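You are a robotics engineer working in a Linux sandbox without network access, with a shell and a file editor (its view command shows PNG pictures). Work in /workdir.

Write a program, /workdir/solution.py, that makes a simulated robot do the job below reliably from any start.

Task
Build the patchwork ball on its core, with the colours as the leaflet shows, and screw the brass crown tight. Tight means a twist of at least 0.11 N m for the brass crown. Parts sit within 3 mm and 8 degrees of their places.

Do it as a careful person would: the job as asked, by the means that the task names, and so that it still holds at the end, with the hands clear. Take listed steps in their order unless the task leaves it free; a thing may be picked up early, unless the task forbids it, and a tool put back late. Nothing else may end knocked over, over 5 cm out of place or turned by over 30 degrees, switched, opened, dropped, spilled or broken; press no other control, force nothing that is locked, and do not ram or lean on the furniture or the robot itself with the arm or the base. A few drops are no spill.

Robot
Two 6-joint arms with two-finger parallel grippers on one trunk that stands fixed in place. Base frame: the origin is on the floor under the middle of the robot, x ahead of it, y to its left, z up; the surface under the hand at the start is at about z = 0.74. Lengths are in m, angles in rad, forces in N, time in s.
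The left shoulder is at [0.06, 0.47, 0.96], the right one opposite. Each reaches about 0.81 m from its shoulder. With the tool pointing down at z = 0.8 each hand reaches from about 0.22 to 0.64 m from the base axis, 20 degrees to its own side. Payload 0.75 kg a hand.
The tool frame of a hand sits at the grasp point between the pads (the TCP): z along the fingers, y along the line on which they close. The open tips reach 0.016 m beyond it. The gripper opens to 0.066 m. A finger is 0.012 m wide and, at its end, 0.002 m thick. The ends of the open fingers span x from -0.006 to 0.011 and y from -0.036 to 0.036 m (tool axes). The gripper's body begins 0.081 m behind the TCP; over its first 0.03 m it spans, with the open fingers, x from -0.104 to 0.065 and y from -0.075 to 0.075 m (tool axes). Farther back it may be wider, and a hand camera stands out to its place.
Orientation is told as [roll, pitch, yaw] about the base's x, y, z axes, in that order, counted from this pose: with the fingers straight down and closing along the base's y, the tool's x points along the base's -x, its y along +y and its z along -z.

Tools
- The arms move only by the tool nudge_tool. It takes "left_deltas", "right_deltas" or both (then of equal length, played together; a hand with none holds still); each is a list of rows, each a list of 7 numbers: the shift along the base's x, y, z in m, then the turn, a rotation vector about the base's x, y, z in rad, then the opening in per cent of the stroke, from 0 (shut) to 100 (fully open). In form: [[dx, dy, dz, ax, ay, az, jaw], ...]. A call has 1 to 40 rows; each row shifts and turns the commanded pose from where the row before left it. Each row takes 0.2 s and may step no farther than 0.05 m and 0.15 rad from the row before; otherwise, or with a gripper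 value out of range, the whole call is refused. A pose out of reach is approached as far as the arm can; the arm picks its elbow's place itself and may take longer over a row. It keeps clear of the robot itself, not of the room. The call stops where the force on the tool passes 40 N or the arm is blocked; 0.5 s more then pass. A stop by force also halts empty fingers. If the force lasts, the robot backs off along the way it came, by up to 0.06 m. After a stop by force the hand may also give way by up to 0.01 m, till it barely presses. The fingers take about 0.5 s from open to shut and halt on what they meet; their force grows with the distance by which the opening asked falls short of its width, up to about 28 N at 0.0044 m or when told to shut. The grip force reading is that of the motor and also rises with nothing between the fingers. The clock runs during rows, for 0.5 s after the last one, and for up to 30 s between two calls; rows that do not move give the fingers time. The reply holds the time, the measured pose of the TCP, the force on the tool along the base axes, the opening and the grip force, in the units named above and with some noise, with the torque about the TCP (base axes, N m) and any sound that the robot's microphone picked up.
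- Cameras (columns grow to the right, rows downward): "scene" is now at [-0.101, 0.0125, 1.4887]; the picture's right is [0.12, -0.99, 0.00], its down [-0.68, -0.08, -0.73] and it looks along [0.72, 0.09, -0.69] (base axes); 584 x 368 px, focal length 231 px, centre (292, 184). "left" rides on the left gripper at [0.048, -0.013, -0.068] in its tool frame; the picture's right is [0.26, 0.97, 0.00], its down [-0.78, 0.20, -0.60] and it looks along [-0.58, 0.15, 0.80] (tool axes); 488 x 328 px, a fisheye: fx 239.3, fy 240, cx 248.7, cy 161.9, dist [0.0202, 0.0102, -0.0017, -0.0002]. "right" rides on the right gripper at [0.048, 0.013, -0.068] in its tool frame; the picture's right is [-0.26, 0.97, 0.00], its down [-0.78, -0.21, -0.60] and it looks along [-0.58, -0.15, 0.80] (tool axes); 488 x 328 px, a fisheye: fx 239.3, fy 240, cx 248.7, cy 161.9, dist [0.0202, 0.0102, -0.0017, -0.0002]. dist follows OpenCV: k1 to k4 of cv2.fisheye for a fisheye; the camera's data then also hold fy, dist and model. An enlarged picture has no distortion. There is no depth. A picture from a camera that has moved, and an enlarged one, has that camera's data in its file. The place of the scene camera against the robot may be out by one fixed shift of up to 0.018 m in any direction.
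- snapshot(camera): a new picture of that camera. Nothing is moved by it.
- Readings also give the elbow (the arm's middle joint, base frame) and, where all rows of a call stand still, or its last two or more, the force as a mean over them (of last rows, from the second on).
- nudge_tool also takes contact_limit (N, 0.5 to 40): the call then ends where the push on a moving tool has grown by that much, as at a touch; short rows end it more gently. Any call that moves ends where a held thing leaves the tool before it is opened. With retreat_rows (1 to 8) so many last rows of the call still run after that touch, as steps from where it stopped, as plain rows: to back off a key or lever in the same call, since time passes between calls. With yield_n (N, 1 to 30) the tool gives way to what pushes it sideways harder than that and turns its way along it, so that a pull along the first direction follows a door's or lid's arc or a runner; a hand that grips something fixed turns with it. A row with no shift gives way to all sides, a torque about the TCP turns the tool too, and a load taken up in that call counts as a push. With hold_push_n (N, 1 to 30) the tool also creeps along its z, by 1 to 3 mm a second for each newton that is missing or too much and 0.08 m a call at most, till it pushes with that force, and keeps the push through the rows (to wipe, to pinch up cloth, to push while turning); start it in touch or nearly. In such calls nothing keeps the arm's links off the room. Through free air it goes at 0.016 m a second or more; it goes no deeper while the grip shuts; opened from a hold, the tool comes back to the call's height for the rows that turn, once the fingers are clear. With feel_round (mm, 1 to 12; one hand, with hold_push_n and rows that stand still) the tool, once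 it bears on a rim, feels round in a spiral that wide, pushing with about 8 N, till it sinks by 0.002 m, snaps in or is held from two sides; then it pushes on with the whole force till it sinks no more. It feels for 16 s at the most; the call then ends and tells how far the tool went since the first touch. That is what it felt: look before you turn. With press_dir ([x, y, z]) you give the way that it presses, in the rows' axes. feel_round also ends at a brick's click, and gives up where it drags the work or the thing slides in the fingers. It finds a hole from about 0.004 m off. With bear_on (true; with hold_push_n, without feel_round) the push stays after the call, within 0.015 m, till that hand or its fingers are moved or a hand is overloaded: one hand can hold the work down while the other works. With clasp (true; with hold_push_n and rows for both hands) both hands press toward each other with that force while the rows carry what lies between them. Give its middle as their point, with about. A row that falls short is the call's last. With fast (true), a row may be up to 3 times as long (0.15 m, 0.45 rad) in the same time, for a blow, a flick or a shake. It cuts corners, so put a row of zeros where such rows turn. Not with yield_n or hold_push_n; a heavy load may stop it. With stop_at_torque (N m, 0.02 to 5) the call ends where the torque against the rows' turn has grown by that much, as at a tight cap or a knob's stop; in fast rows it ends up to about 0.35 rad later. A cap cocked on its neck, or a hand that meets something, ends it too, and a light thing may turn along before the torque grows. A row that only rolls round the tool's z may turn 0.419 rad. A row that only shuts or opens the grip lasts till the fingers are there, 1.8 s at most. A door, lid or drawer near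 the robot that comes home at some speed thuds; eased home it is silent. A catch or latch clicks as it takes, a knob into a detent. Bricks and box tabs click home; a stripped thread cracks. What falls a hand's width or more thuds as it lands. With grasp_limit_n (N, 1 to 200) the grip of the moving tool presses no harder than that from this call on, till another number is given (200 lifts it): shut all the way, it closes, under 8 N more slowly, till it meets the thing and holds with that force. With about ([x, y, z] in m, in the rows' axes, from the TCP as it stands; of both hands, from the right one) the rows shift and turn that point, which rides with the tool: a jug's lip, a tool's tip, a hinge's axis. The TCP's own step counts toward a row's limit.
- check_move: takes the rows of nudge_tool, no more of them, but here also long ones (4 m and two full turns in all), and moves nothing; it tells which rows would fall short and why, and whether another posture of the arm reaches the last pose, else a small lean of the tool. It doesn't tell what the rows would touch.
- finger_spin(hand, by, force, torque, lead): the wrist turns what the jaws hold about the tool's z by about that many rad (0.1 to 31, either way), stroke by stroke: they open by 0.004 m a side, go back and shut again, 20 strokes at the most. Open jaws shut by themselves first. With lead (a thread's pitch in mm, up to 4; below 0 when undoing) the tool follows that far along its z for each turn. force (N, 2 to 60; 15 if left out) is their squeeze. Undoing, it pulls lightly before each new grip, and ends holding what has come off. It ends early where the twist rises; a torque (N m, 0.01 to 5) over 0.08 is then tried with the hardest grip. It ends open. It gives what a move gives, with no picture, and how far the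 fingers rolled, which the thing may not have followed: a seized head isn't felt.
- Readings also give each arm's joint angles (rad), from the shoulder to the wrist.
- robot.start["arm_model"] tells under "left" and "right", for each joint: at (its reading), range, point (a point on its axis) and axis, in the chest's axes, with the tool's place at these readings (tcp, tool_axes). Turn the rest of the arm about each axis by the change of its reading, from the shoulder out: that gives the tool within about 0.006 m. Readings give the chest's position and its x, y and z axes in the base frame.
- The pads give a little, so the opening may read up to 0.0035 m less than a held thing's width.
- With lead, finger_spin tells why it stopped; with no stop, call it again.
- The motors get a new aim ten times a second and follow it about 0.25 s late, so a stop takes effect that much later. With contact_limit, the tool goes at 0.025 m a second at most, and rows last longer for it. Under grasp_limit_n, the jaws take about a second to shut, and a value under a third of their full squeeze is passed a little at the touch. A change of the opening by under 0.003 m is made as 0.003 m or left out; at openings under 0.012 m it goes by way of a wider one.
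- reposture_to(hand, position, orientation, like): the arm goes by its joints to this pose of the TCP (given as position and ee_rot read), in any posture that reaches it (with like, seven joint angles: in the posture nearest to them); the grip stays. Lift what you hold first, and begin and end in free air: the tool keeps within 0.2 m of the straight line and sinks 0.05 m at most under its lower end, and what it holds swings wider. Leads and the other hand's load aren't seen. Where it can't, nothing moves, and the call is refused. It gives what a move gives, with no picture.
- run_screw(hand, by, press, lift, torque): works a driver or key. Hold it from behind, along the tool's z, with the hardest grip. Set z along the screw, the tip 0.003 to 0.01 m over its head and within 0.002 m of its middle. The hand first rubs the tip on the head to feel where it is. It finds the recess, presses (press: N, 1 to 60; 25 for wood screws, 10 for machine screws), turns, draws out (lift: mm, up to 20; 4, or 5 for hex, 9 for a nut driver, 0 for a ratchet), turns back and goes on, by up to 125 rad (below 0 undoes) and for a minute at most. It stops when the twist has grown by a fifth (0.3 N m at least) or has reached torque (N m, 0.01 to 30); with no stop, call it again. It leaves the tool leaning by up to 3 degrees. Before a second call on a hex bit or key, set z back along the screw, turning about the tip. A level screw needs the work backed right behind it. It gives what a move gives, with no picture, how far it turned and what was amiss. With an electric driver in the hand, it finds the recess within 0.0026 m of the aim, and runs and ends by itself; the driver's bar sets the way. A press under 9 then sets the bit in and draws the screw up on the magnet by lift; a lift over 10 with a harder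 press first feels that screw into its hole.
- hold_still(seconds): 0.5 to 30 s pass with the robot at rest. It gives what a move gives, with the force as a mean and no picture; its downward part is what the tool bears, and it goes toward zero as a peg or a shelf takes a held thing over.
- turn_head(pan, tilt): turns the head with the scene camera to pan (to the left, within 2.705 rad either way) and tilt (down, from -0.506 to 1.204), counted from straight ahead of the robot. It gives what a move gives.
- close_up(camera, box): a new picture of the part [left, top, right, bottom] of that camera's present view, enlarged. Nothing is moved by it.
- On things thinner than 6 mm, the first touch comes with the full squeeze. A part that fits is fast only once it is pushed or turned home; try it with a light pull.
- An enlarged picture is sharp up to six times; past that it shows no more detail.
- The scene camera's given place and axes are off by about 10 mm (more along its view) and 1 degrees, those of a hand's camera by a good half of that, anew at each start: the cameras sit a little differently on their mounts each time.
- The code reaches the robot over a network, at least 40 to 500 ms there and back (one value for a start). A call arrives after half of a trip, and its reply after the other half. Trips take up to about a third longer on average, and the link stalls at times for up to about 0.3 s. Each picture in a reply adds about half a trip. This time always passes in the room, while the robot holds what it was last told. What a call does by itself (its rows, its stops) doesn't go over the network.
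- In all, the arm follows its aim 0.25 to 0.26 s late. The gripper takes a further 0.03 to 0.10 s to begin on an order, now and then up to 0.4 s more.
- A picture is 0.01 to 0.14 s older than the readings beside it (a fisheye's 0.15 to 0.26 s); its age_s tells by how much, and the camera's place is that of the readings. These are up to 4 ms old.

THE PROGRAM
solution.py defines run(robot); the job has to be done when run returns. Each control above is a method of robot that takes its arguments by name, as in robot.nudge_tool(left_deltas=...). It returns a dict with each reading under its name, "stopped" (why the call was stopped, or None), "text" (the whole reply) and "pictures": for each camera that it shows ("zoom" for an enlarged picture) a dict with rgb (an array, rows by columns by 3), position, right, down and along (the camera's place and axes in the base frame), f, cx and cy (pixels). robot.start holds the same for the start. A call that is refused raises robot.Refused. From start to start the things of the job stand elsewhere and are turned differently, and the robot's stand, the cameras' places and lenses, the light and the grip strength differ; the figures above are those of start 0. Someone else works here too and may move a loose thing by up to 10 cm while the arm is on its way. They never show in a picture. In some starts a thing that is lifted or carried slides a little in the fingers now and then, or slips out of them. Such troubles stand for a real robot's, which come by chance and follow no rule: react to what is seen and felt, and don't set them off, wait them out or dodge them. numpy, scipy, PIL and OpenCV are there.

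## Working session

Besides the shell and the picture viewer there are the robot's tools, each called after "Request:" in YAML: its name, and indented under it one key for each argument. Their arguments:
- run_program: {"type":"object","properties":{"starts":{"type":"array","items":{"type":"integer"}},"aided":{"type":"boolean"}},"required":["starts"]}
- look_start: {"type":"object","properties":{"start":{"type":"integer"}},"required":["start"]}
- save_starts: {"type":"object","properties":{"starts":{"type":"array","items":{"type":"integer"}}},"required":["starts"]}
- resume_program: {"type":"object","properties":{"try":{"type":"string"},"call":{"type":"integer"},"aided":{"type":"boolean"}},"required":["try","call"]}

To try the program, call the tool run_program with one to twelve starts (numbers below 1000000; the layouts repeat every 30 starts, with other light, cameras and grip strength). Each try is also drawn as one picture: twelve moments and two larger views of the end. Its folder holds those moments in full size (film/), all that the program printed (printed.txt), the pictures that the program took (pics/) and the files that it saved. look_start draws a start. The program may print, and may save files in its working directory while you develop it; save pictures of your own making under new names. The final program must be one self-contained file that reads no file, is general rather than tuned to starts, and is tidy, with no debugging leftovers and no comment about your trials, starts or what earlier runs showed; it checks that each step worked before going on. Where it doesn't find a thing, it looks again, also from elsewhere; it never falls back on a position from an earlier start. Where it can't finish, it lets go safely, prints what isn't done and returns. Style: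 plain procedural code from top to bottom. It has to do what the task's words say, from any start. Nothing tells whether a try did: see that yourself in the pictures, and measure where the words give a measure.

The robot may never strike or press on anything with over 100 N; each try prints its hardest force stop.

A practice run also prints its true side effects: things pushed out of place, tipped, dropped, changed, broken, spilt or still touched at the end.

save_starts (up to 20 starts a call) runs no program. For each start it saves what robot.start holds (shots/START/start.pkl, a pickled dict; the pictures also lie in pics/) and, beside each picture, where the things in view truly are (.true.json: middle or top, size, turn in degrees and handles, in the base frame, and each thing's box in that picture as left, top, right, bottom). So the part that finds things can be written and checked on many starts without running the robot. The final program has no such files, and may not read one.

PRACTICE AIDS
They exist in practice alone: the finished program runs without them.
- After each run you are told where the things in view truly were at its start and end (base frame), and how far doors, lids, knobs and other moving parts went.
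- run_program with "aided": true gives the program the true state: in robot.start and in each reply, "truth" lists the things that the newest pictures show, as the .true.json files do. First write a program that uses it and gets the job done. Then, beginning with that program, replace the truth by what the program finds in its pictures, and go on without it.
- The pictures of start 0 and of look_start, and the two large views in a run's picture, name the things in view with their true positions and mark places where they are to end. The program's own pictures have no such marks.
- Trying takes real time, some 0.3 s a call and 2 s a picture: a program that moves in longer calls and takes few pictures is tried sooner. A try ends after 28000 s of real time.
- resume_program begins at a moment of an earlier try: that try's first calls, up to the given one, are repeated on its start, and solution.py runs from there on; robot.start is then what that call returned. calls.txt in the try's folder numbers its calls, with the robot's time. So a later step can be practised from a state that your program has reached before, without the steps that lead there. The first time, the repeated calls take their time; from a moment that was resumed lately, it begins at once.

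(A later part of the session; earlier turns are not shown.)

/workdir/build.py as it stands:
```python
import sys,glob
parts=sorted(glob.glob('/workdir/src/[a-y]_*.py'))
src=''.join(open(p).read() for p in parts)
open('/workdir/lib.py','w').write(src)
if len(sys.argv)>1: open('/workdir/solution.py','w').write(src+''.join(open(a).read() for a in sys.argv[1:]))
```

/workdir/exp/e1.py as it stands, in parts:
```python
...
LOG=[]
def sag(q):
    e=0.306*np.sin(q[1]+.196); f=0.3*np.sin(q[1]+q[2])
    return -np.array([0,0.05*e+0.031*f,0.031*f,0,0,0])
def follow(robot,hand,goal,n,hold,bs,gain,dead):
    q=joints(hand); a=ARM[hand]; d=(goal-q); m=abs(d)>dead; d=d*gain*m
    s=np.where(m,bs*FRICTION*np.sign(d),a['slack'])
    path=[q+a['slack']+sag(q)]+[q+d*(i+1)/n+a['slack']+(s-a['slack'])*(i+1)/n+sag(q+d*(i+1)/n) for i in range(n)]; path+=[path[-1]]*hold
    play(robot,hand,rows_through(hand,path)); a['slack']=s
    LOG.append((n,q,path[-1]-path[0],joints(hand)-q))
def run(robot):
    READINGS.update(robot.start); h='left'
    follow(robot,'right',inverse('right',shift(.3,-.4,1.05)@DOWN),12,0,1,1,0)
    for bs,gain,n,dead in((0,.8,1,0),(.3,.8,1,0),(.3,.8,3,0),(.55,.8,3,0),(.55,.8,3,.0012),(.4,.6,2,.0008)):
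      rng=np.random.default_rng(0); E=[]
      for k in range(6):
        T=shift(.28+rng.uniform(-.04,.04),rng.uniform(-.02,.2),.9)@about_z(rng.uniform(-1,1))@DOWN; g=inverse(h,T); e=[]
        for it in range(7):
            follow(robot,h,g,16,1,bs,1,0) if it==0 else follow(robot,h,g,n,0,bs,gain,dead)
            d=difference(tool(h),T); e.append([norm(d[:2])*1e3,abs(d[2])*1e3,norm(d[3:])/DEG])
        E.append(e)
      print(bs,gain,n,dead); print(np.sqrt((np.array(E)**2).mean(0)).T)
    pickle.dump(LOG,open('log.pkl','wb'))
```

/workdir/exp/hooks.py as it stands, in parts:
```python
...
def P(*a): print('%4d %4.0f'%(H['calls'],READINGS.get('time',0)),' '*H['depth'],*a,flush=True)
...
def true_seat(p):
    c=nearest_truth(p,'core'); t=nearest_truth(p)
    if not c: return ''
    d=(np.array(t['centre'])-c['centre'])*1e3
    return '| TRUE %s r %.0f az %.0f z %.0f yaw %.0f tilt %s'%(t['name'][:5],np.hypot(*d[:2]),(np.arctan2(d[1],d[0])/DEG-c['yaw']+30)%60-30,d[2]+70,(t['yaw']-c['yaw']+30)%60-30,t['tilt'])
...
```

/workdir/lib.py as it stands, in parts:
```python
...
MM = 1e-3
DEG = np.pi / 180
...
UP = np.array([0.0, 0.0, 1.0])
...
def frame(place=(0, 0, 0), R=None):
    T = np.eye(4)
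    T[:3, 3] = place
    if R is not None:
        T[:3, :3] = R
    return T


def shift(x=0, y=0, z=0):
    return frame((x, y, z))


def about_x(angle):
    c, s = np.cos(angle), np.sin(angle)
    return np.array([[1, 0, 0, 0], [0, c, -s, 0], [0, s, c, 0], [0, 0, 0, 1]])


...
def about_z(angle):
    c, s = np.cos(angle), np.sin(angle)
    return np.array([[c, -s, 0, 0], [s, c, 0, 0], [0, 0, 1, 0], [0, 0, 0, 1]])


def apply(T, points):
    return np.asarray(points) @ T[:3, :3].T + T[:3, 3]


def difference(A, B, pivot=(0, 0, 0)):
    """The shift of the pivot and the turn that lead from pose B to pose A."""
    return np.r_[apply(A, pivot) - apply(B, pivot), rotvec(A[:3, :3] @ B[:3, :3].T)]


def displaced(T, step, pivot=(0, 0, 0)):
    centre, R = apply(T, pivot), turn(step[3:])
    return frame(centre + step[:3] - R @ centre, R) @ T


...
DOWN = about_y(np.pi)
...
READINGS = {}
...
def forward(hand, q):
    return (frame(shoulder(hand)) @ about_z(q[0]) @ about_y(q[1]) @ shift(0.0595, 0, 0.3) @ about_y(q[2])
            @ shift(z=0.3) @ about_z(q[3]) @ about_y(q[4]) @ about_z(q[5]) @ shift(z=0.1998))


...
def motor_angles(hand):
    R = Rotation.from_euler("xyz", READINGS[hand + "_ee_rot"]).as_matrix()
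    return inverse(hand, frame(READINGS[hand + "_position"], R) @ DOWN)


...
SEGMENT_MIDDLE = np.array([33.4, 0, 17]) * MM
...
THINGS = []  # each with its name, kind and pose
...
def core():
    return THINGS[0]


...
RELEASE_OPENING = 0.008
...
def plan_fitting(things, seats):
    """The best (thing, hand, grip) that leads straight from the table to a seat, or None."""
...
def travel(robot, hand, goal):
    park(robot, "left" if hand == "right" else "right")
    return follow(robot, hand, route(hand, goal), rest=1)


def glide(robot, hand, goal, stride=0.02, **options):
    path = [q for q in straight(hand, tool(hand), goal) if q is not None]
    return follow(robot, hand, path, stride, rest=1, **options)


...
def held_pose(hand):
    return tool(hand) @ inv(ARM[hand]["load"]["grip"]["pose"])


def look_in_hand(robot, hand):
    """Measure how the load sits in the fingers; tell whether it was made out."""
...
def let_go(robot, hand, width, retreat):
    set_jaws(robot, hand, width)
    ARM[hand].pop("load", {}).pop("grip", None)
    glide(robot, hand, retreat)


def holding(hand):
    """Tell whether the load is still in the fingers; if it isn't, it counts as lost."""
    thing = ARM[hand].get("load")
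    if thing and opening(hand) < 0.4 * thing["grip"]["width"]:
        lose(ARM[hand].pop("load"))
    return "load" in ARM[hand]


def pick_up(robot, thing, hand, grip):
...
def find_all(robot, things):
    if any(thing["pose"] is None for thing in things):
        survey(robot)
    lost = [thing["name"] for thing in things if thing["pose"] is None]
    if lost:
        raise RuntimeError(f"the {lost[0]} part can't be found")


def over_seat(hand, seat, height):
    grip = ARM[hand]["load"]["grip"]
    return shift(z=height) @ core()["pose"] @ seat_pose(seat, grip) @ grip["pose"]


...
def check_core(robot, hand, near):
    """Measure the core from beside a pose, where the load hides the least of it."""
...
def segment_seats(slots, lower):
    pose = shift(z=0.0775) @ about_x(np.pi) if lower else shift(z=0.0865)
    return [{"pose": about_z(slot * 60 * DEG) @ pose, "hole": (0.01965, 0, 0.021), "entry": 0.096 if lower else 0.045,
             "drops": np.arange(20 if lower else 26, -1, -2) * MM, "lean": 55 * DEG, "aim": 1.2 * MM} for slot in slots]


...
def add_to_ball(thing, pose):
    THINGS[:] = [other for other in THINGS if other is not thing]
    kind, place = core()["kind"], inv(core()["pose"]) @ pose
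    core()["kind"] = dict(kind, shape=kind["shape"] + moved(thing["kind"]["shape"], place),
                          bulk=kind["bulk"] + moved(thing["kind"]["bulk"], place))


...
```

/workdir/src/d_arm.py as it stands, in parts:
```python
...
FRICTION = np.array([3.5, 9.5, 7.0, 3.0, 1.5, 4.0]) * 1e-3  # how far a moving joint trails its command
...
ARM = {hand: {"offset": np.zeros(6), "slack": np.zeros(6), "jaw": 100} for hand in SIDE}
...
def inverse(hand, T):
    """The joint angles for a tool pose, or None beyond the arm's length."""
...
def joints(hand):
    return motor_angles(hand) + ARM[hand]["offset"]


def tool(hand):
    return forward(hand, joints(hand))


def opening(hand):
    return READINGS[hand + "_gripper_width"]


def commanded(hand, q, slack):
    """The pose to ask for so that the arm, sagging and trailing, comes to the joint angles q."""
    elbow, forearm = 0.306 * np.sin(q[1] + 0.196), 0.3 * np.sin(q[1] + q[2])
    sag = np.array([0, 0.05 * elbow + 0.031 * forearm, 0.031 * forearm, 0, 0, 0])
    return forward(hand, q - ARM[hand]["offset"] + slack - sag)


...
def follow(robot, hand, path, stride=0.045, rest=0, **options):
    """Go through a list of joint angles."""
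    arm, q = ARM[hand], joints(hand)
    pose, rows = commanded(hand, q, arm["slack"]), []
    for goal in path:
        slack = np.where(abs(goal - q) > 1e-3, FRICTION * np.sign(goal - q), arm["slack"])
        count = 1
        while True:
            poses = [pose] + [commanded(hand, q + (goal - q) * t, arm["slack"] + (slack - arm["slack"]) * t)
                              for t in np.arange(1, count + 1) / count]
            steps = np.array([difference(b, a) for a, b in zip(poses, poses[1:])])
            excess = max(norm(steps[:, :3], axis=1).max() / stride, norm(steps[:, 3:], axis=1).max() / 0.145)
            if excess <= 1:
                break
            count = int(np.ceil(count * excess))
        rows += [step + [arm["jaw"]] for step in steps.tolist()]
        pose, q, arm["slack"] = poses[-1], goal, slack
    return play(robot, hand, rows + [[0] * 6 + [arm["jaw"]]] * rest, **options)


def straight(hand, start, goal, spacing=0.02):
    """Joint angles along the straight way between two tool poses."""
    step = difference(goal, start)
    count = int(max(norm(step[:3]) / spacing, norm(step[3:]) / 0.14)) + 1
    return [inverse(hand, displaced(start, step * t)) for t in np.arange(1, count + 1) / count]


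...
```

```bash
cd /workdir; cut -c11-200 runs/021_start29/printed.txt | head -40
```

```text
 TAKE red left at [447.4 402.7 779.2] lean 2 cost 0.1 q [-0.2  0.4  2.   0.   0.8 -0.5]
  #0 look_at n3 0.66 [ 2.  -0.3  0.7] [ 0.3 -0.4 -0.2]
  settle [ 0.3 -0.6 -3.3] 1 [-0.7  0.4 -0. ] 0.3
 grip True w 52.4/53.6
 #1 look_in_hand n1 0.67 [-1.2 -0.2 -0.7] [ 0.3  1.4 -1.7]
 #2 check_core n1 0.71 [ 0.7 -0.6 -0.5] [ 0.  -0.1  0. ]
 OFF 0 0 trim [[0.1, 0.9], [0.7, -0.3], [-0.1, -1.0], [0.9, -0.4], [0.4, -1.2]] dz -5.5 true-est [-0.9 -1.4 -1.9] tilt 180/179.5
     -> [ 0.1  0.6 -6. ] swing [-0.1  0.  -0.1] Fz 5.2
 OFF 1 0 trim [[-0.1, -0.4]] dz 3.3 true-est [-1.1 -1.4 -1.8] tilt 179/179.5
     -> [  0.7   1.4 -10.4] swing [-0.2 -2.1 -0.1] Fz 3.4
 OFF 2 0 trim [[0.5, -1.4], [3.0, -0.3], [-0.3, -0.9], [0.6, 0.3], [-0.1, -0.3]] dz -3.2 true-est [-0.5 -1.  -1.3] tilt 179/179.7
     -> [ 1.1  0.3 -6.1] swing [-1.  -2.5 -0.5] Fz 7.0
 OFF 3 0 trim [[-0.2, -0.7], [2.6, 0.2], [-1.2, -1.1], [1.0, 1.1], [-0.7, -0.1]] dz -2.2 true-est [-1.1 -1.1 -1.2] tilt 180/179.8
     -> [ 1.2 -0.4 -6.7] swing [-0.1 -2.7 -0. ] Fz 5.8
 OFF 0 1.5 trim [[0.8, -1.0], [0.9, -0.9], [-0.8, 1.4], [-0.0, -0.0]] dz -0.4 true-est [-0.7 -0.6 -1.1] tilt 179/179.6
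     -> [ 0.9 -0.1 -6.8] swing [-0.2  0.1 -0.2] Fz 3.0
 OFF 0 -1.5 trim [[-0.1, -0.6], [-0.2, -0.5], [-0.2, -0.3]] dz -2.4 true-est [ 0.  -0.9 -1.1] tilt 179/179.8
     -> [ 4.7  2.3 -6.6] swing [-0.9 -6.7 -0.6] Fz 6.4
 OFF -1 0 trim [[0.8, -0.2], [0.3, -0.3]] dz -0.4 true-est [ 0.5 -0.7 -1.1] tilt 179/179.9
     -> [  0.7   0.2 -10.4] swing [-0.2  0.1 -0.4] Fz 4.0
 OFF 0 2.5 trim [[-0.9, -0.1], [-0.2, -1.7], [0.7, -1.1], [0.5, -0.7], [-0.3, 0.6]] dz 0.3 true-est [-0.7 -0.9 -0.9] tilt 179/179.4
     -> [ 1.6 -2.5 -7.3] swing [-1.1  0.1 -0.7] Fz 2.7
 OFF 0 -2.5 trim [[-1.0, 0.1], [0.6, -1.2], [1.0, 0.5], [-0.2, -1.9], [0.6, -0.6]] dz -3.5 true-est [ 0.5 -0.4 -1.1] tilt 178/179.4
     -> [ 1.8  2.  -8.3] swing [-0.1 -3.3 -0. ] Fz 6.1
 OFF -2 0 trim [[-0.8, -0.6], [-0.2, 0.1]] dz -0.7 true-est [-0.6 -1.2 -1.8] tilt 179/179.7
     -> [ 1.8  0.7 -6.2] swing [ 0.2 -1.8  0.3] Fz 5.2
 OFF 1 0 trim [[1.5, 0.4], [-0.3, -0.2]] dz 0.8 true-est [-0.2 -1.6 -1.3] tilt 178/179.6
     -> [ 0.5  1.2 -6.2] swing [ 0.1 -1.2  0.2] Fz 3.7
 RELEASE
 | TRUE red b r 34 az -1 z 57 yaw 0 tilt 180
 TAKE red left at [381.2 305.1 777.4] lean 2 cost 0.1 q [-0.5  0.3  2.1  0.   0.7 -0.8]
  #3 look_at n3 0.64 [ 0.9 -1.8  1.4] [ 0.1 -0.3  1.2]
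  settle [ 0.4 -0.1 -2.5] 2 [0.6 0.2 0.7] 0.6
 grip True w 52.4/53.6
 #4 look_in_hand n1 0.66 [-0.2  0.6 -1.3] [1.2 0.4 0.2]
 #5 check_core n1 0.70 [-0.6  0.3 -0.7] [ 0.1 -0.  -0.3]
 OFF 0 0 trim [[-1.4, -1.1], [-0.6, -0.5], [0.3, 0.2]] dz -0.4 true-est [-0.7 -0.1 -1. ] tilt 179/179.7
     -> [ -0.7  -0.9 -10.3] swing [0.1 0.1 0.1] Fz 2.8
 OFF 1 0 trim [[-1.6, 0.0], [1.5, 0.1], [-0.6, 0.0], [0.9, -0.9], [0.2, 0.7]] dz 1.9 true-est [-1.4  0.2 -1.3] tilt 180/179.6
     -> [ 0.3 -1.2 -6.5] swing [ 0.2 -0.3  0.1] Fz 5.0
```

```bash
cd /workdir; cat > exp/x1.py <<'E'
RESUME='/workdir/runs/019_start29/state1.pkl'
def experiment(robot):
    h='left'; np.set_printoptions(precision=1,suppress=True,linewidth=200)
    T=shift(.36,.05,.93)@about_z(40*DEG)@DOWN
    travel(robot,h,shift(z=.03)@T); glide(robot,h,T)
    raw=lambda:forward(h,motor_angles(h))
    qc=motor_angles(h); q0=qc.copy(); p0=raw()[:3,3]
    def go(tag,dq,n,rows=1,rest=0):
        nonlocal qc
        for i in range(n):
            q2=qc+np.array(dq)*1e-3; d=difference(forward(h,q2),forward(h,qc))/rows; qc=q2
            rep=robot.nudge_tool(left_deltas=[[*d,100]]*rows+[[0]*6+[100]]*rest); READINGS.update(rep)
            print(tag,'cmd',np.round((qc-q0)*1e3).astype(int),'got',np.round((motor_angles(h)-q0)*1e3).astype(int),(raw()[:3,3]-p0)*1e3,rep['left_wrist_force'])
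    go('q3',(0,0,0,3,0,0),4); go('q3',(0,0,0,-3,0,0),5); go('q4',(0,0,0,0,3,0),4); go('q4',(0,0,0,0,-3,0),5); go('q5',(0,0,0,0,0,8),2); go('q5',(0,0,0,0,0,-8),2)
    go('q3r',(0,0,0,4,0,0),2,1,1); go('q3r',(0,0,0,-4,0,0),3,1,1); go('q3s',(0,0,0,8,0,0),1,4); go('q3s',(0,0,0,-8,0,0),1,4)
E
python3 build.py exp/hooks.py exp/x1.py
```

```text
(no output)
```

Request:
resume_program:
  try: "019_start29"
  call: 63

```text
start 29: the program ran to its end; ended at 181 s after 31 calls; force stops 0; side effects: none; picture: runs/022_start29/film.png
truly, at the start (base frame, m): ball core stand middle [0.432, 0.063, 0.81], turned -138.0 degrees; red ball segment middle [0.384, 0.304, 0.773], turned -166.0 degrees; blue ball segment middle [0.491, 0.249, 0.773], turned -166.0 degrees; cream ball segment middle [0.364, 0.382, 0.773], turned -166.0 degrees; red ball segment middle [0.451, 0.404, 0.773], turned -166.0 degrees; blue ball segment middle [0.471, 0.327, 0.773], turned -166.0 degrees; cream ball segment middle [0.404, 0.227, 0.773], turned -166.0 degrees; blue ball segment middle [0.64, -0.045, 0.761], turned 1.0 degrees; cream ball segment middle [0.547, -0.137, 0.761], turned -5.0 degrees; red ball segment middle [0.422, -0.069, 0.761], turned 13.0 degrees; blue ball segment middle [0.594, -0.262, 0.761], turned -45.0 degrees; cream ball segment middle [0.534, -0.431, 0.761], turned 104.0 degrees; red ball segment middle [0.47, -0.211, 0.761], turned -95.0 degrees; gold braid ring middle [0.665, -0.15, 0.768], turned -90.0 degrees; brass crown middle [0.594, 0.04, 0.756], turned -95.0 degrees; segment peg board middle [0.441, 0.319, 0.757], turned -76.0 degrees
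truly, at the end (base frame, m): ball core stand middle [0.313, 0.005, 0.81], turned -142.0 degrees; red ball segment middle [0.384, 0.304, 0.773], turned -166.0 degrees; blue ball segment middle [0.491, 0.249, 0.773], turned -166.0 degrees; cream ball segment middle [0.364, 0.382, 0.773], turned -166.0 degrees; red ball segment middle [0.451, 0.404, 0.773], turned -166.0 degrees; blue ball segment middle [0.471, 0.327, 0.773], turned -166.0 degrees; cream ball segment middle [0.404, 0.227, 0.773], turned -166.0 degrees; blue ball segment middle [0.64, -0.045, 0.761], turned 1.0 degrees; cream ball segment middle [0.547, -0.137, 0.761], turned -5.0 degrees; red ball segment middle [0.422, -0.069, 0.761], turned 13.0 degrees; blue ball segment middle [0.594, -0.262, 0.761], turned -45.0 degrees; cream ball segment middle [0.534, -0.431, 0.761], turned 104.0 degrees; red ball segment middle [0.47, -0.211, 0.761], turned -95.0 degrees; gold braid ring middle [0.665, -0.15, 0.768], turned -90.0 degrees; brass crown middle [0.594, 0.04, 0.756], turned -95.0 degrees; segment peg board middle [0.441, 0.319, 0.757], turned -76.0 degrees
q3 cmd [0 0 0 3 0 0] got [ 0  7 -1  7 10 -1] [-0.1  2.5 -3.5] [-3.2, 5.3, 1.5]
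q3 cmd [0 0 0 6 0 0] got [ 0  7 -1  7  8 -1] [ 0.3  2.3 -3.5] [-0.8, 2.3, 0.2]
q3 cmd [0 0 0 9 0 0] got [ 0  7  1 12  4 -2] [ 1.1  2.4 -3.9] [-1.5, 1.5, 1.4]
q3 cmd [ 0  0  0 12  0  0] got [ 0  9 -1 12  7 -2] [ 1.2  2.5 -4. ] [0.6, -2.2, 1.0]
q3 cmd [0 0 0 9 0 0] got [ 0  9 -1 12  7 -2] [ 1.2  2.5 -4. ] [-1.9, 2.2, 0.8]
q3 cmd [0 0 0 6 0 0] got [ 1  8  0 11  5 -3] [ 1.3  2.6 -4.1] [-2.4, 3.0, 0.3]
q3 cmd [0 0 0 3 0 0] got [ 1  7  2 11  2 -3] [ 1.5  2.4 -4.2] [1.9, -2.2, 2.8]
q3 cmd [0 0 0 0 0 0] got [ 1  8  0  9  9 -3] [ 0.7  3.  -4.1] [-6.1, 7.7, -0.8]
q3 cmd [ 0  0  0 -3  0  0] got [ 1  7  2  2  6 -4] [-0.5  2.1 -4.2] [-1.8, 2.1, 1.1]
q4 cmd [ 0  0  0 -3  3  0] got [ 1  8  0  2  6 -4] [-0.3  1.7 -4.3] [2.5, -3.7, 1.7]
q4 cmd [ 0  0  0 -3  6  0] got [ 0  8  1  2  5 -4] [-0.4  1.7 -4.4] [3.5, -4.0, 1.4]
q4 cmd [ 0  0  0 -3  9  0] got [ 0  8  2  2  5 -4] [-0.4  1.8 -4.5] [2.0, -4.4, 1.5]
q4 cmd [ 0  0  0 -3 12  0] got [ 1  7  4  3 12 -4] [-1.1  3.6 -4.6] [-1.2, 0.0, 0.2]
q4 cmd [ 0  0  0 -3  9  0] got [ 1  7  3  3 13 -6] [-1.1  3.7 -4.6] [-2.4, 3.5, 0.3]
q4 cmd [ 0  0  0 -3  6  0] got [ 2  7  2  2  7 -5] [-0.2  2.5 -4.4] [2.3, -4.6, 1.6]
q4 cmd [ 0  0  0 -3  3  0] got [ 2  8  2  2  7 -5] [-0.1  2.5 -4.5] [0.9, -1.6, 1.4]
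q4 cmd [ 0  0  0 -3  0  0] got [ 2  8  2  2  7 -5] [-0.1  2.5 -4.5] [-3.1, 3.9, 0.1]
q4 cmd [ 0  0  0 -3 -3  0] got [ 1  7  2  3  1 -5] [ 0.5  1.6 -4.3] [-1.8, 1.6, 1.3]
q5 cmd [ 0  0  0 -3 -3  8] got [ 2  8  1  5  2 -5] [ 1.   1.9 -4.3] [-1.3, 2.5, 0.5]
q5 cmd [ 0  0  0 -3 -3 16] got [2 8 1 4 5 0] [ 0.5  2.3 -4.7] [-4.2, 5.5, -0.8]
q5 cmd [ 0  0  0 -3 -3  8] got [ 2  7  4  4 -5  1] [ 1.4  1.1 -4.7] [2.1, -2.2, 1.9]
q5 cmd [ 0  0  0 -3 -3  0] got [ 2  8  3  3 -3  0] [ 1.1  1.2 -4.8] [-1.3, 0.6, -0.2]
q3r cmd [ 0  0  0  1 -3  0] got [ 2  8  2  5 -3 -1] [ 1.6  1.5 -4.8] [2.8, -3.0, 1.6]
q3r cmd [ 0  0  0  5 -3  0] got [ 2  8  2  5 -3 -1] [ 1.6  1.5 -4.9] [0.9, -1.5, 1.7]
q3r cmd [ 0  0  0  1 -3  0] got [ 2  8  3  5 -3 -1] [ 1.7  1.6 -5. ] [1.4, -1.7, 1.5]
q3r cmd [ 0  0  0 -3 -3  0] got [ 2  9  2  5  2 -3] [ 1.1  2.2 -5. ] [-5.0, 7.2, 0.3]
q3r cmd [ 0  0  0 -7 -3  0] got [ 3  9  1  4  2 -4] [ 1.2  2.2 -5. ] [-2.9, 5.4, 0.6]
q3s cmd [ 0  0  0  1 -3  0] got [ 3  9  1  4  2 -4] [ 1.2  2.2 -5. ] [-2.9, 3.6, -0.9]
q3s cmd [ 0  0  0 -7 -3  0] got [ 3  9  1  4  2 -4] [ 1.3  2.2 -5. ] [-4.5, 5.3, -0.5]
  94  181  END
```

```bash
cd /workdir; head -12 runs/022_start29/printed.txt
```

```text
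q3 cmd [0 0 0 3 0 0] got [ 0  7 -1  7 10 -1] [-0.1  2.5 -3.5] [-3.2, 5.3, 1.5]
q3 cmd [0 0 0 6 0 0] got [ 0  7 -1  7  8 -1] [ 0.3  2.3 -3.5] [-0.8, 2.3, 0.2]
q3 cmd [0 0 0 9 0 0] got [ 0  7  1 12  4 -2] [ 1.1  2.4 -3.9] [-1.5, 1.5, 1.4]
q3 cmd [ 0  0  0 12  0  0] got [ 0  9 -1 12  7 -2] [ 1.2  2.5 -4. ] [0.6, -2.2, 1.0]
q3 cmd [0 0 0 9 0 0] got [ 0  9 -1 12  7 -2] [ 1.2  2.5 -4. ] [-1.9, 2.2, 0.8]
q3 cmd [0 0 0 6 0 0] got [ 1  8  0 11  5 -3] [ 1.3  2.6 -4.1] [-2.4, 3.0, 0.3]
q3 cmd [0 0 0 3 0 0] got [ 1  7  2 11  2 -3] [ 1.5  2.4 -4.2] [1.9, -2.2, 2.8]
q3 cmd [0 0 0 0 0 0] got [ 1  8  0  9  9 -3] [ 0.7  3.  -4.1] [-6.1, 7.7, -0.8]
q3 cmd [ 0  0  0 -3  0  0] got [ 1  7  2  2  6 -4] [-0.5  2.1 -4.2] [-1.8, 2.1, 1.1]
q4 cmd [ 0  0  0 -3  3  0] got [ 1  8  0  2  6 -4] [-0.3  1.7 -4.3] [2.5, -3.7, 1.7]
q4 cmd [ 0  0  0 -3  6  0] got [ 0  8  1  2  5 -4] [-0.4  1.7 -4.4] [3.5, -4.0, 1.4]
q4 cmd [ 0  0  0 -3  9  0] got [ 0  8  2  2  5 -4] [-0.4  1.8 -4.5] [2.0, -4.4, 1.5]
```

```bash
cd /workdir; python3 - <<'E'
p='src/d_arm.py'; s=open(p).read()
a=s.index('def commanded('); b=s.index('def straight(')
s=s[:a]+'''def sag(q):
    elbow, forearm = 0.306 * np.sin(q[1] + 0.196), 0.3 * np.sin(q[1] + q[2])
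    return np.array([0, 0.05 * elbow + 0.031 * forearm, 0.031 * forearm, 0, 0, 0])


def commanded(hand, q, slack):
    """The pose to ask for so that the arm, sagging and trailing, comes to the joint angles q."""
    return forward(hand, q - ARM[hand]["offset"] + slack - sag(q))


def play(robot, hand, rows, **options):
    """Send rows; tell whether all of them ran."""
    for first in range(0, len(rows), 40):
        reply = robot.nudge_tool(**{hand + "_deltas": rows[first:first + 40]}, **options)
        READINGS.update(reply)
        if reply["stopped"] or any("out of reach" in key for key in reply):
            ARM[hand]["slack"] = sag(joints(hand))
            return False
    return True


def follow(robot, hand, path, stride=0.045, rest=0, **options):
    """Go through a list of joint angles, leading each joint by what its friction holds back."""
    arm, q = ARM[hand], joints(hand)
    pose, rows, run = commanded(hand, q, arm["slack"]), [], np.zeros(6)
    for goal in path:
        slack = np.where(abs(goal - q) > 1e-3, FRICTION * np.sign(goal - q), arm["slack"])
        count = 1
        while True:
            poses = [pose] + [commanded(hand, q + (goal - q) * t, arm["slack"] + (slack - arm["slack"]) * t)
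                              for t in np.arange(1, count + 1) / count]
            steps = np.array([difference(b, a) for a, b in zip(poses, poses[1:])])
            excess = max(norm(steps[:, :3], axis=1).max() / stride, norm(steps[:, 3:], axis=1).max() / 0.145)
            if excess <= 1:
                break
            count = int(np.ceil(count * excess))
        rows += [step + [arm["jaw"]] for step in steps.tolist()]
        run = np.where(run * (goal - q) < 0, 0, run) + goal - q
        pose, q, arm["slack"] = poses[-1], goal, slack
    if not play(robot, hand, rows + [[0] * 6 + [arm["jaw"]]] * rest, **options):
        return False
    short = np.where(abs(run) < 0.04, q - joints(hand), 0)
    arm["slack"] = np.clip(arm["slack"] + short, -2 * FRICTION, 2 * FRICTION)
    return True


'''+s[b:]
open(p,'w').write(s)
E
cat > exp/x2.py <<'E'
RESUME='/workdir/runs/019_start29/state1.pkl'
def wobble(robot, hand, goal, radius, rows=36):
    start=tool(hand); path=[]; step=difference(goal,start)
    for k in range(1,rows+1):
        T=displaced(goal,np.r_[0,0,-step[2]*(1-k/rows),0,0,0]); r=radius/0.24*min(1,k/3,(rows-k)/3)
        path.append(inverse(hand,displaced(T,np.r_[0,0,0,r*np.cos(k*np.pi/3),r*np.sin(k*np.pi/3),0],-0.1998*UP)))
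    follow(robot,hand,path,rest=1)
def mouth(h,seat): return difference(held_pose(h),core()['pose']@seat['pose'],(.01965,0,.042))[:3]@(core()['pose']@seat['pose']@about_x(np.pi))[:3,:3]*1e3-[0,0,91.65]
def experiment(robot):
    O=[(0,0),(2,0),(0,2),(-2,0),(0,-2),(3.5,0),(0,3.5),(-3.5,0),(0,-3.5),(0,0.01)]
    for name,slot,offs in (('red',0,O),('red',3,O)):
        seats=segment_seats((slot,),True); seat=seats[0]
        while True:
            things=[t for t in THINGS if t['name']==name]; find_all(robot,things); things=[t for t in things if t['pose'][2,2]<0]
            plan=plan_fitting(things,seats)
            if pick_up(robot,*plan): break
        h=plan[1]; check_core(robot,h,over_seat(h,seat,seat['entry']+.025)); H['quiet']=1
        for dr,dt in offs:
            off=frame((core()['pose']@about_z(slot*60*DEG))[:3,:3]@[dr*MM,dt*MM,0])
            travel(robot,h,off@over_seat(h,seat,seat['entry']+.02))
            if not holding(h): return
            look_in_hand(robot,h); g=ARM[h]['load']['grip']['pose']
            glide(robot,h,off@over_seat(h,seat,.097),.006); m0=mouth(h,seat)
            wobble(robot,h,off@over_seat(h,seat,.087),.0024); look_in_hand(robot,h); g2=ARM[h]['load']['grip']['pose']
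            P('OFF',dr,dt,m0,'->',mouth(h,seat),'swing',difference(inv(g2),inv(g))[3:]/DEG,'Fz',READINGS[h+'_wrist_force'][2])
            if (dr,dt)!=offs[-1]: glide(robot,h,shift(z=.02)@tool(h),.006)
        for hh in (.062,0):
            ok=glide(robot,h,over_seat(h,seat,hh),.005,contact_limit=6); look_in_hand(robot,h); P('down',ok,mouth(h,seat),READINGS[h+'_wrist_force'])
        thing=ARM[h]['load']; P('RELEASE')
        let_go(robot,h,opening(h)+RELEASE_OPENING,shift(z=.06)@tool(h)); H['quiet']=0
        add_to_ball(thing,core()['pose']@seat['pose']); P(true_seat(apply(core()['pose']@seat['pose'],SEGMENT_MIDDLE)))
E
python3 build.py exp/hooks.py exp/x2.py
```

```text
(no output)
```

Request:
resume_program:
  try: "019_start29"
  call: 63
  aided: true

```text
start 29: the program ran to its end; ended at 464 s after 151 calls; force stops 0; side effects: none; picture: runs/023_start29/film.png
truly, at the start (base frame, m): ball core stand middle [0.432, 0.063, 0.81], turned -138.0 degrees; red ball segment middle [0.384, 0.304, 0.773], turned -166.0 degrees; blue ball segment middle [0.491, 0.249, 0.773], turned -166.0 degrees; cream ball segment middle [0.364, 0.382, 0.773], turned -166.0 degrees; red ball segment middle [0.451, 0.404, 0.773], turned -166.0 degrees; blue ball segment middle [0.471, 0.327, 0.773], turned -166.0 degrees; cream ball segment middle [0.404, 0.227, 0.773], turned -166.0 degrees; blue ball segment middle [0.64, -0.045, 0.761], turned 1.0 degrees; cream ball segment middle [0.547, -0.137, 0.761], turned -5.0 degrees; red ball segment middle [0.422, -0.069, 0.761], turned 13.0 degrees; blue ball segment middle [0.594, -0.262, 0.761], turned -45.0 degrees; cream ball segment middle [0.534, -0.431, 0.761], turned 104.0 degrees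; red ball segment middle [0.47, -0.211, 0.761], turned -95.0 degrees; gold braid ring middle [0.665, -0.15, 0.768], turned -90.0 degrees; brass crown middle [0.594, 0.04, 0.756], turned -95.0 degrees; segment peg board middle [0.441, 0.319, 0.757], turned -76.0 degrees
truly, at the end (base frame, m): ball core stand middle [0.311, 0.004, 0.81], turned -144.0 degrees; red ball segment middle [0.203, -0.063, 0.756], turned 81.0 degrees; blue ball segment middle [0.49, 0.25, 0.773], turned -165.0 degrees; cream ball segment middle [0.361, 0.381, 0.773], turned -165.0 degrees; red ball segment middle [0.396, 0.061, 0.761], turned -152.0 degrees; blue ball segment middle [0.469, 0.327, 0.773], turned -165.0 degrees; cream ball segment middle [0.403, 0.227, 0.773], turned -165.0 degrees; blue ball segment middle [0.64, -0.045, 0.761], turned 1.0 degrees; cream ball segment middle [0.547, -0.137, 0.761], turned -5.0 degrees; red ball segment middle [0.422, -0.069, 0.761], turned 13.0 degrees; blue ball segment middle [0.594, -0.262, 0.761], turned -45.0 degrees; cream ball segment middle [0.534, -0.431, 0.761], turned 104.0 degrees; red ball segment middle [0.47, -0.211, 0.761], turned -95.0 degrees; gold braid ring middle [0.665, -0.15, 0.768], turned -90.0 degrees; brass crown middle [0.594, 0.04, 0.756], turned -95.0 degrees
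, "stopped in row 2 (left hand): the force on the tool changed by as much as was asked; the commanded pose now lies on the row's line, as far along as the tool got")]
 135  302  down False [-1.9  1.1  2.5] [-4.9, 11.5, -2.6]
 136  302  !! nudge_tool [('stopped', "stopped in row 3 (left hand): the force on the tool changed by as much as was asked; the commanded pose now lies on the row's line, as far along as the tool got")]
 137  304  down False [-5.5  1.3  4. ] [-3.5, 8.7, -2.3]
 137  304  RELEASE
 138  304  !! nudge_tool [('heard', 'thud')]
 139  307  | TRUE ball  r 0 az 22 z 70 yaw 0 tilt 0
 139  307  TAKE red left at [381.2 305.1 777.4] lean 2 cost 0.1 q [-0.5  0.3  2.1  0.   0.7 -0.8]
 141  312   #3 look_at n3 0.64 [ 0.3 -2.   1.2] [ 0.1 -0.1  1.6]
 144  316   settle [ 1.4  0.  -1.8] 1 [-0.3  0.  -0.4] 0.2
 145  317  grip True w 52.4/53.6
 147  320  #4 look_in_hand n1 0.66 [ 0.4 -0.1 -1.1] [1.4 1.1 0.5]
 149  324  #5 check_core n1 0.68 [-0.1 -0.4 -0.6] [-0.  -0.1 -0.1]
 154  336  OFF 0 0 [-3.3  0.7  4.8] -> [ 0.  -0.7 -5.4] swing [-0.  -0.3 -0. ] Fz -2.7
 160  349  OFF 2 0 [-2.4  1.7  9.6] -> [ 2.  -1.3 -4.4] swing [-0.1 -0.1 -0. ] Fz 1.6
 166  363  OFF 0 2 [-0.9  0.1  4.8] -> [-2.   6.3  1.3] swing [-0.2 -5.5 -0.1] Fz 3.8
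 172  376  OFF -2 0 [-1.4  1.7  5.6] -> [-5.1 -0.3  1.8] swing [-0.1 -3.2 -0.1] Fz 1.0
 178  389  OFF 0 -2 [-1.7 -0.8 11.4] -> [ 0.8 -2.2 -0.5] swing [ 0.3 -0.   0.2] Fz 1.5
 184  403  OFF 3.5 0 [ 2.   1.8 10.8] -> [ 3.7 -0.3 -0.4] swing [-0.1 -0.5  0.1] Fz 3.1
 190  416  OFF 0 3.5 [0.7 2.5 8.9] -> [0.1 6.5 1.4] swing [ 0.1 -0.   0.1] Fz 0.1
 196  430  OFF -3.5 0 [-4.5 -1.3  8.8] -> [-3.8  5.   4.4] swing [-0.1  0.  -0. ] Fz 2.4
 202  444  OFF 0 -3.5 [-1.7 -2.4 13.3] -> [ 0.1 -4.1 -0.6] swing [-0.9 -4.2 -0.4] Fz 0.9
 208  457  OFF 0 0.01 [-0.6 -0.8  2. ] -> [1.2 4.7 3.9] swing [1.  0.1 0.4] Fz -0.2
 209  457  !! nudge_tool [('stopped', "stopped in row 4 (left hand): the force on the tool changed by as much as was asked; the commanded pose now lies on the row's line, as far along as the tool got")]
 210  459  down False [1.  4.5 2.1] [-3.5, 8.1, -2.1]
 211  459  !! nudge_tool [('stopped', "stopped in row 5 (left hand): the force on the tool changed by as much as was asked; the commanded pose now lies on the row's line, as far along as the tool got")]
 212  460  down False [2.5 4.7 3.2] [-6.2, 10.8, -3.2]
 212  460  RELEASE
 213  460  !! nudge_tool [('heard', 'thud')]
 214  464  | TRUE ball  r 0 az 24 z 70 yaw 0 tilt 0
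 214  464  END
```

```bash
cd /workdir; cut -c11-200 runs/023_start29/printed.txt | head -24
```

```text
 TAKE red left at [447.4 402.7 779.2] lean 2 cost 0.1 q [-0.2  0.4  2.   0.   0.8 -0.5]
  #0 look_at n3 0.66 [ 2.4 -0.3  0.8] [ 0.4 -0.5 -0.2]
  settle [ 3.9 -1.4 -1.6] 2 [1.  0.2 0.8] 0.2
 grip True w 52.4/53.6
 #1 look_in_hand n1 0.67 [-0.   0.5 -0.7] [ 0.1  0.5 -0.4]
 #2 check_core n1 0.70 [ 0.3 -0.4 -0.5] [ 0.  -0.1  0. ]
 OFF 0 0 [-0.9 -0.   5.1] -> [-0.1  0.3 -2.4] swing [-0.6 -1.3 -0.3] Fz 0.0
 OFF 2 0 [-0.4 -0.9  8.7] -> [ 0.3  0.  -1.1] swing [-0.6 -0.5 -0.3] Fz -0.4
 OFF 0 2 [0.9 1.6 5.7] -> [-0.9 -1.  -0.2] swing [-0.2 -1.4 -0.2] Fz 2.9
 OFF -2 0 [-0.9 -0.6  6.3] -> [-4.2 -5.1  2.3] swing [-0.8 -0.6 -0.4] Fz 3.8
 OFF 0 -2 [-0.7 -2.6  8.9] -> [-4.3 -5.4  1.9] swing [-0.6 -7.2 -0.4] Fz 2.6
 OFF 3.5 0 [1.9 1.9 2.9] -> [ 1.  -3.7  1.2] swing [-0.7 -2.5 -0.4] Fz 3.6
 OFF 0 3.5 [0.8 1.8 9.3] -> [-1.6 -0.1 -0.2] swing [-0.4  0.2 -0.4] Fz 2.6
 OFF -3.5 0 [-2.8 -1.   9.6] -> [-3.3 -4.6  1. ] swing [-0.1  0.1 -0.2] Fz 7.4
 OFF 0 -3.5 [ 0.6 -3.5  6.4] -> [ 1.4 -7.1  1.1] swing [-0.  -1.4 -0. ] Fz 1.5
 OFF 0 0.01 [1.3 0.5 5.6] -> [-1.  -2.2 -0.6] swing [0.5 0.2 0.2] Fz 4.6
 !! nudge_tool [('stopped', "stopped in row 2 (left hand): the force on the tool changed by as much as was asked; the commanded pose now lies on the row's line, as far along as the tool got"
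 down False [-1.9  1.1  2.5] [-4.9, 11.5, -2.6]
 !! nudge_tool [('stopped', "stopped in row 3 (left hand): the force on the tool changed by as much as was asked; the commanded pose now lies on the row's line, as far along as the tool got"
 down False [-5.5  1.3  4. ] [-3.5, 8.7, -2.3]
 RELEASE
 !! nudge_tool [('heard', 'thud')]
 | TRUE ball  r 0 az 22 z 70 yaw 0 tilt 0
 TAKE red left at [381.2 305.1 777.4] lean 2 cost 0.1 q [-0.5  0.3  2.1  0.   0.7 -0.8]
```

```bash
cd /workdir; python3 - <<'E'
p='src/d_arm.py'; s=open(p).read()
s=s.replace('''    pose, rows, run = commanded(hand, q, arm["slack"]), [], np.zeros(6)
''','''    pose, rows = commanded(hand, q, arm["slack"]), []
''').replace('''        run = np.where(run * (goal - q) < 0, 0, run) + goal - q
''','').replace('''    if not play(robot, hand, rows + [[0] * 6 + [arm["jaw"]]] * rest, **options):
        return False
    short = np.where(abs(run) < 0.04, q - joints(hand), 0)
    arm["slack"] = np.clip(arm["slack"] + short, -2 * FRICTION, 2 * FRICTION)
    return True
''','''    return play(robot, hand, rows + [[0] * 6 + [arm["jaw"]]] * rest, **options)
''')
open(p,'w').write(s)
E
cat > exp/x2.py <<'E'
RESUME='/workdir/runs/019_start29/state1.pkl'
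def wobble(robot, hand, depth, aside, radius, rows=12):
    start=tool(hand); poses=[start]
    for k in range(1,rows+1):
        x,y=aside+radius*min(1,(rows-k)/2)*np.array([np.cos(k*np.pi/3),np.sin(k*np.pi/3)])
        poses.append(displaced(start,np.array([0,0,-depth*k/rows,y/0.24,-x/0.24,0]),-0.1998*UP))
    play(robot,hand,[difference(b,a).tolist()+[ARM[hand]['jaw']] for a,b in zip(poses,poses[1:])]+[[0]*6+[ARM[hand]['jaw']]])
def mouth(h,seat): return difference(held_pose(h),core()['pose']@seat['pose'],(.01965,0,.042))[:3]-[0,0,.09165]
def experiment(robot):
    O=[(0,0),(2,0),(0,2),(-2,0),(0,-2),(3.5,0),(0,3.5),(-3.5,0),(0,-3.5),(0,0.01)]
    for name,slot,offs in (('red',0,O),('red',3,O)):
        seats=segment_seats((slot,),True); seat=seats[0]; R=(core()['pose']@about_z(slot*60*DEG))[:3,:3]
        while True:
            things=[t for t in THINGS if t['name']==name]; find_all(robot,things); things=[t for t in things if t['pose'][2,2]<0]
            plan=plan_fitting(things,seats)
            if pick_up(robot,*plan): break
        h=plan[1]; check_core(robot,h,over_seat(h,seat,seat['entry']+.025)); H['quiet']=1
        for dr,dt in offs:
            off=frame(R@[dr*MM,dt*MM,0])
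            travel(robot,h,off@over_seat(h,seat,seat['entry']+.03))
            if not holding(h): return
            look_in_hand(robot,h); g=ARM[h]['load']['grip']['pose']
            glide(robot,h,off@over_seat(h,seat,.105),.006); log=[mouth(h,seat)]
            while len(log)<9 and log[-1][2]>-.005:
                m=log[-1]-off[:3,3]
                wobble(robot,h,.003,-0.8*m[:2]*(m[2]>.001),.003); log.append(mouth(h,seat))
                if log[-1][2]<.002 and len(log)>2 and log[-3][2]-log[-1][2]<.002: break
            look_in_hand(robot,h); g2=ARM[h]['load']['grip']['pose']
            P('OFF',dr,dt,*['%.1f,%.1f|%.0f'%tuple((m-off[:3,3])@R*1e3) for m in log],'->',mouth(h,seat)@R*1e3,'swing %.1f'%(difference(inv(g2),inv(g))[4]/DEG))
            if (dr,dt)!=offs[-1]: glide(robot,h,shift(z=.02)@tool(h),.006)
        if mouth(h,seat)[2]>-.003: return
        for hh in (.062,0):
            ok=glide(robot,h,over_seat(h,seat,hh),.005,contact_limit=6); look_in_hand(robot,h); P('down',ok,mouth(h,seat)*1e3,READINGS[h+'_wrist_force'])
        thing=ARM[h]['load']; P('RELEASE')
        let_go(robot,h,opening(h)+RELEASE_OPENING,shift(z=.06)@tool(h)); H['quiet']=0
        add_to_ball(thing,core()['pose']@seat['pose']); P(true_seat(apply(core()['pose']@seat['pose'],SEGMENT_MIDDLE)))
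E
python3 build.py exp/hooks.py exp/x2.py
```

```text
(no output)
```

Request:
resume_program:
  try: "019_start29"
  call: 63

```text
start 29: the program ran to its end; ended at 757 s after 270 calls; force stops 0; side effects: none; picture: runs/024_start29/film.png
truly, at the start (base frame, m): ball core stand middle [0.432, 0.063, 0.81], turned -138.0 degrees; red ball segment middle [0.384, 0.304, 0.773], turned -166.0 degrees; blue ball segment middle [0.491, 0.249, 0.773], turned -166.0 degrees; cream ball segment middle [0.364, 0.382, 0.773], turned -166.0 degrees; red ball segment middle [0.451, 0.404, 0.773], turned -166.0 degrees; blue ball segment middle [0.471, 0.327, 0.773], turned -166.0 degrees; cream ball segment middle [0.404, 0.227, 0.773], turned -166.0 degrees; blue ball segment middle [0.64, -0.045, 0.761], turned 1.0 degrees; cream ball segment middle [0.547, -0.137, 0.761], turned -5.0 degrees; red ball segment middle [0.422, -0.069, 0.761], turned 13.0 degrees; blue ball segment middle [0.594, -0.262, 0.761], turned -45.0 degrees; cream ball segment middle [0.534, -0.431, 0.761], turned 104.0 degrees; red ball segment middle [0.47, -0.211, 0.761], turned -95.0 degrees; gold braid ring middle [0.665, -0.15, 0.768], turned -90.0 degrees; brass crown middle [0.594, 0.04, 0.756], turned -95.0 degrees; segment peg board middle [0.441, 0.319, 0.757], turned -76.0 degrees
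truly, at the end (base frame, m): ball core stand middle [0.311, 0.005, 0.81], turned -143.0 degrees; red ball segment middle [0.285, -0.015, 0.797], turned -142.0 degrees; blue ball segment middle [0.49, 0.25, 0.773], turned -166.0 degrees; cream ball segment middle [0.363, 0.382, 0.773], turned -166.0 degrees; red ball segment middle [0.338, 0.025, 0.797], turned 36.0 degrees; blue ball segment middle [0.47, 0.327, 0.773], turned -166.0 degrees; cream ball segment middle [0.402, 0.227, 0.773], turned -166.0 degrees; blue ball segment middle [0.64, -0.045, 0.761], turned 1.0 degrees; cream ball segment middle [0.547, -0.137, 0.761], turned -5.0 degrees; red ball segment middle [0.422, -0.069, 0.761], turned 13.0 degrees; blue ball segment middle [0.594, -0.262, 0.761], turned -45.0 degrees; cream ball segment middle [0.534, -0.431, 0.761], turned 104.0 degrees; red ball segment middle [0.47, -0.211, 0.761], turned -95.0 degrees; gold braid ring middle [0.665, -0.15, 0.768], turned -90.0 degrees; brass crown middle [0.594, 0.04, 0.756], turned -95.0 degrees; segment peg board middle [0.44, 0.319, 0.757], turned -76.0 degrees
  1.1 -15.2] [-0.7, 2.5, -2.9]
 195  448  !! nudge_tool [('stopped', "stopped in row 5 (left hand): the force on the tool changed by as much as was asked; the commanded pose now lies on the row's line, as far along as the tool got")]
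 196  450  down False [ -0.5  -0.6 -16.4] [-3.0, 10.6, -1.3]
 196  450  RELEASE
 198  453  
 198  453  TAKE red left at [381.2 305.1 777.4] lean 2 cost 0.1 q [-0.5  0.3  2.1  0.   0.7 -0.8]
 200  459   #3 look_at n3 0.63 [ 1.  -1.7  1. ] [-0.   0.   1.2]
 204  465   settle [-0.2 -1.3 -2.2] 2 [ 0.8 -0.8  0.8] 0.3
 205  466  grip True w 52.4/53.6
 207  468  #4 look_in_hand n1 0.67 [ 0.1  0.4 -1.1] [1.4 1.3 1.5]
 209  473  #5 check_core n1 0.71 [ 0.1  0.8 -0.5] [ 0.  -0.   0.7]
 219  496  OFF 0 0 -1.2,0.4|8 -0.5,-1.2|4 -1.1,-0.1|3 0.4,0.6|-0 0.8,-0.0|-2 0.8,0.9|-3 0.4,0.8|-6 -> [ 0.3  0.8 -5.7] swing -0.1
 232  527  OFF 2 0 -0.9,-1.0|11 0.8,0.5|9 -0.3,-0.5|7 0.4,1.0|6 0.4,-0.2|5 0.2,-0.2|1 0.8,-0.1|-1 0.8,1.1|-2 0.5,0.4|-4 -> [ 0.6  0.6 -2.5] swing -2.6
 242  548  OFF 0 2 -1.2,-0.1|10 -0.3,-0.2|6 0.9,0.0|3 -0.5,-0.4|-1 0.6,-0.7|-2 0.6,-1.2|-6 -> [ 0.7  0.8 -5.7] swing 0.1
 255  579  OFF -2 0 0.4,0.1|15 -0.6,-0.7|12 -1.0,-0.7|9 0.9,0.7|9 -0.1,0.5|5 0.6,0.8|4 0.6,-1.8|0 1.1,0.5|-0 1.7,-0.3|-5 -> [-0.1 -0.1 -5. ] swing 0.2
 267  607  OFF 0 -2 -2.9,1.5|18 -0.9,-0.8|11 0.4,-0.2|7 0.8,-0.3|2 -0.1,-1.5|2 0.1,2.4|-3 0.9,2.7|-5 1.1,1.8|-7 -> [ 1.  -0.2 -7.3] swing -0.2
 279  635  OFF 3.5 0 0.1,0.3|18 1.0,-1.2|10 -0.1,0.9|8 -1.3,0.5|4 2.3,-0.5|2 -0.3,-0.6|-0 -0.3,0.6|-2 -1.2,0.9|-5 -> [ 0.8  0.9 -4.2] swing -2.0
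 291  663  OFF 0 3.5 0.1,-2.2|15 1.0,1.7|11 -1.6,-0.2|9 0.4,-0.4|4 -1.1,-0.7|3 0.5,-0.6|0 3.1,-1.5|-2 5.1,-2.0|-6 -> [-0.3  0.  -2.3] swing -7.2
 303  691  OFF -3.5 0 -1.7,-2.8|13 0.7,1.4|10 -0.3,-0.1|7 1.8,-1.7|5 -0.3,0.3|2 2.2,0.3|-0 3.2,-0.3|-3 3.6,-1.1|-7 -> [ 1.3 -0.3 -6.4] swing 1.1
 316  722  OFF 0 -3.5 -0.4,0.7|19 -0.9,0.2|13 1.4,-2.1|10 -0.9,-0.3|6 0.2,1.0|5 1.2,-1.0|2 0.7,1.1|-0 0.2,2.5|-3 0.3,2.5|-7 -> [ 0.3 -1.  -7.2] swing -0.2
 327  747  OFF 0 0.01 -3.1,0.5|15 0.4,-0.3|8 -0.2,0.7|7 -0.2,-1.3|2 1.1,0.1|0 2.9,-0.3|-2 2.9,-1.5|-7 -> [ 2.6 -1.5 -6.4] swing -0.5
 329  749  down True [ -3.   -1.2 -24.7] [-2.5, 0.4, 5.8]
 330  749  !! nudge_tool [('stopped', "stopped in row 17 (left hand): the force on the tool changed by as much as was asked; the commanded pose now lies on the row's line, as far along as the tool got")]
 331  754  down False [ -2.    0.2 -89.3] [-0.2, 0.1, 0.0]
 331  754  RELEASE
 333  757  
 333  757  END
```

```bash
cd /workdir; cut -c11-200 runs/024_start29/printed.txt | sed -n 7,22p
```

```text
 OFF 0 0 -1.1,-0.2|14 -2.7,1.4|6 0.7,-0.9|5 -1.3,-0.1|1 0.8,0.6|-3 0.1,1.5|-4 -0.1,0.3|-6 -> [ 0.1  0.2 -6.6] swing 0.2
 OFF 2 0 2.5,-0.9|17 -0.8,-0.0|12 0.7,0.3|8 -0.5,-0.0|5 0.7,0.9|3 -0.6,-1.6|1 0.1,-0.5|-1 2.7,0.6|-6 -> [ 0.3  0.1 -2.5] swing -6.2
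 OFF 0 2 0.3,0.4|18 0.4,1.9|11 1.1,-0.2|7 -0.9,-1.2|7 -0.0,-0.2|4 0.4,-0.2|-1 2.4,-0.6|-2 2.4,-0.7|-5 2.6,-0.8|-8 -> [ 1.   0.7 -6.7] swing -2.3
 OFF -2 0 -1.7,0.3|15 0.7,0.6|9 0.5,-0.4|5 0.2,1.8|2 1.7,-1.3|-1 4.6,-0.3|-3 7.3,0.1|-6 -> [ 0.2 -0.5 -2.1] swing -6.9
 OFF 0 -2 0.1,-0.6|14 1.1,1.5|7 -0.7,-0.2|4 0.8,-0.5|1 -0.3,0.2|-2 0.9,1.0|-5 1.4,1.2|-8 -> [ 0.3  0.5 -6.8] swing -1.6
 OFF 3.5 0 -0.2,-0.3|18 -1.2,0.8|12 -0.6,-0.1|10 -0.4,0.7|6 0.7,1.4|2 -0.6,-1.7|1 -1.7,0.6|-3 -2.3,0.8|-6 -> [-0.2  0.6 -4.7] swing -2.0
 OFF 0 3.5 -0.4,0.9|16 -0.8,0.0|12 -0.3,-0.3|9 -1.3,1.4|5 -0.5,0.2|3 -0.1,-1.1|0 0.2,-1.9|-3 1.0,-1.2|-5 -> [ 1.1  2.3 -5.3] swing 0.2
 OFF -3.5 0 -0.5,-0.7|14 -1.1,1.1|7 0.3,1.1|5 -1.0,-1.0|2 1.6,-0.7|1 4.0,-0.7|-1 5.7,-1.0|-3 6.6,-1.1|-4 8.6,-2.6|-6 -> [-3.8 -0.5  2.6] swing -13.7
 OFF 0 -3.5 -0.4,-0.8|14 -0.6,0.3|7 0.0,0.4|6 0.1,0.8|1 2.2,-2.0|0 5.6,-2.2|-1 7.9,-2.5|-3 9.5,-2.4|-6 -> [ 2.6 -7.  -0.7] swing -9.8
 OFF 0 0.01 0.3,-0.8|14 -1.4,-1.6|11 0.1,-0.7|9 -0.0,-1.1|7 -0.2,-0.2|4 -0.1,1.2|-1 1.7,0.7|-2 3.1,0.4|-6 -> [ 0.1  0.3 -4.5] swing -4.5
 !! nudge_tool [('stopped', "stopped in row 5 (left hand): the force on the tool changed by as much as was asked; the commanded pose now lies on the row's line, as far along as the tool got"
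 down False [ -1.2   1.1 -15.2] [-0.7, 2.5, -2.9]
 !! nudge_tool [('stopped', "stopped in row 5 (left hand): the force on the tool changed by as much as was asked; the commanded pose now lies on the row's line, as far along as the tool got"
 down False [ -0.5  -0.6 -16.4] [-3.0, 10.6, -1.3]
 RELEASE
 
```

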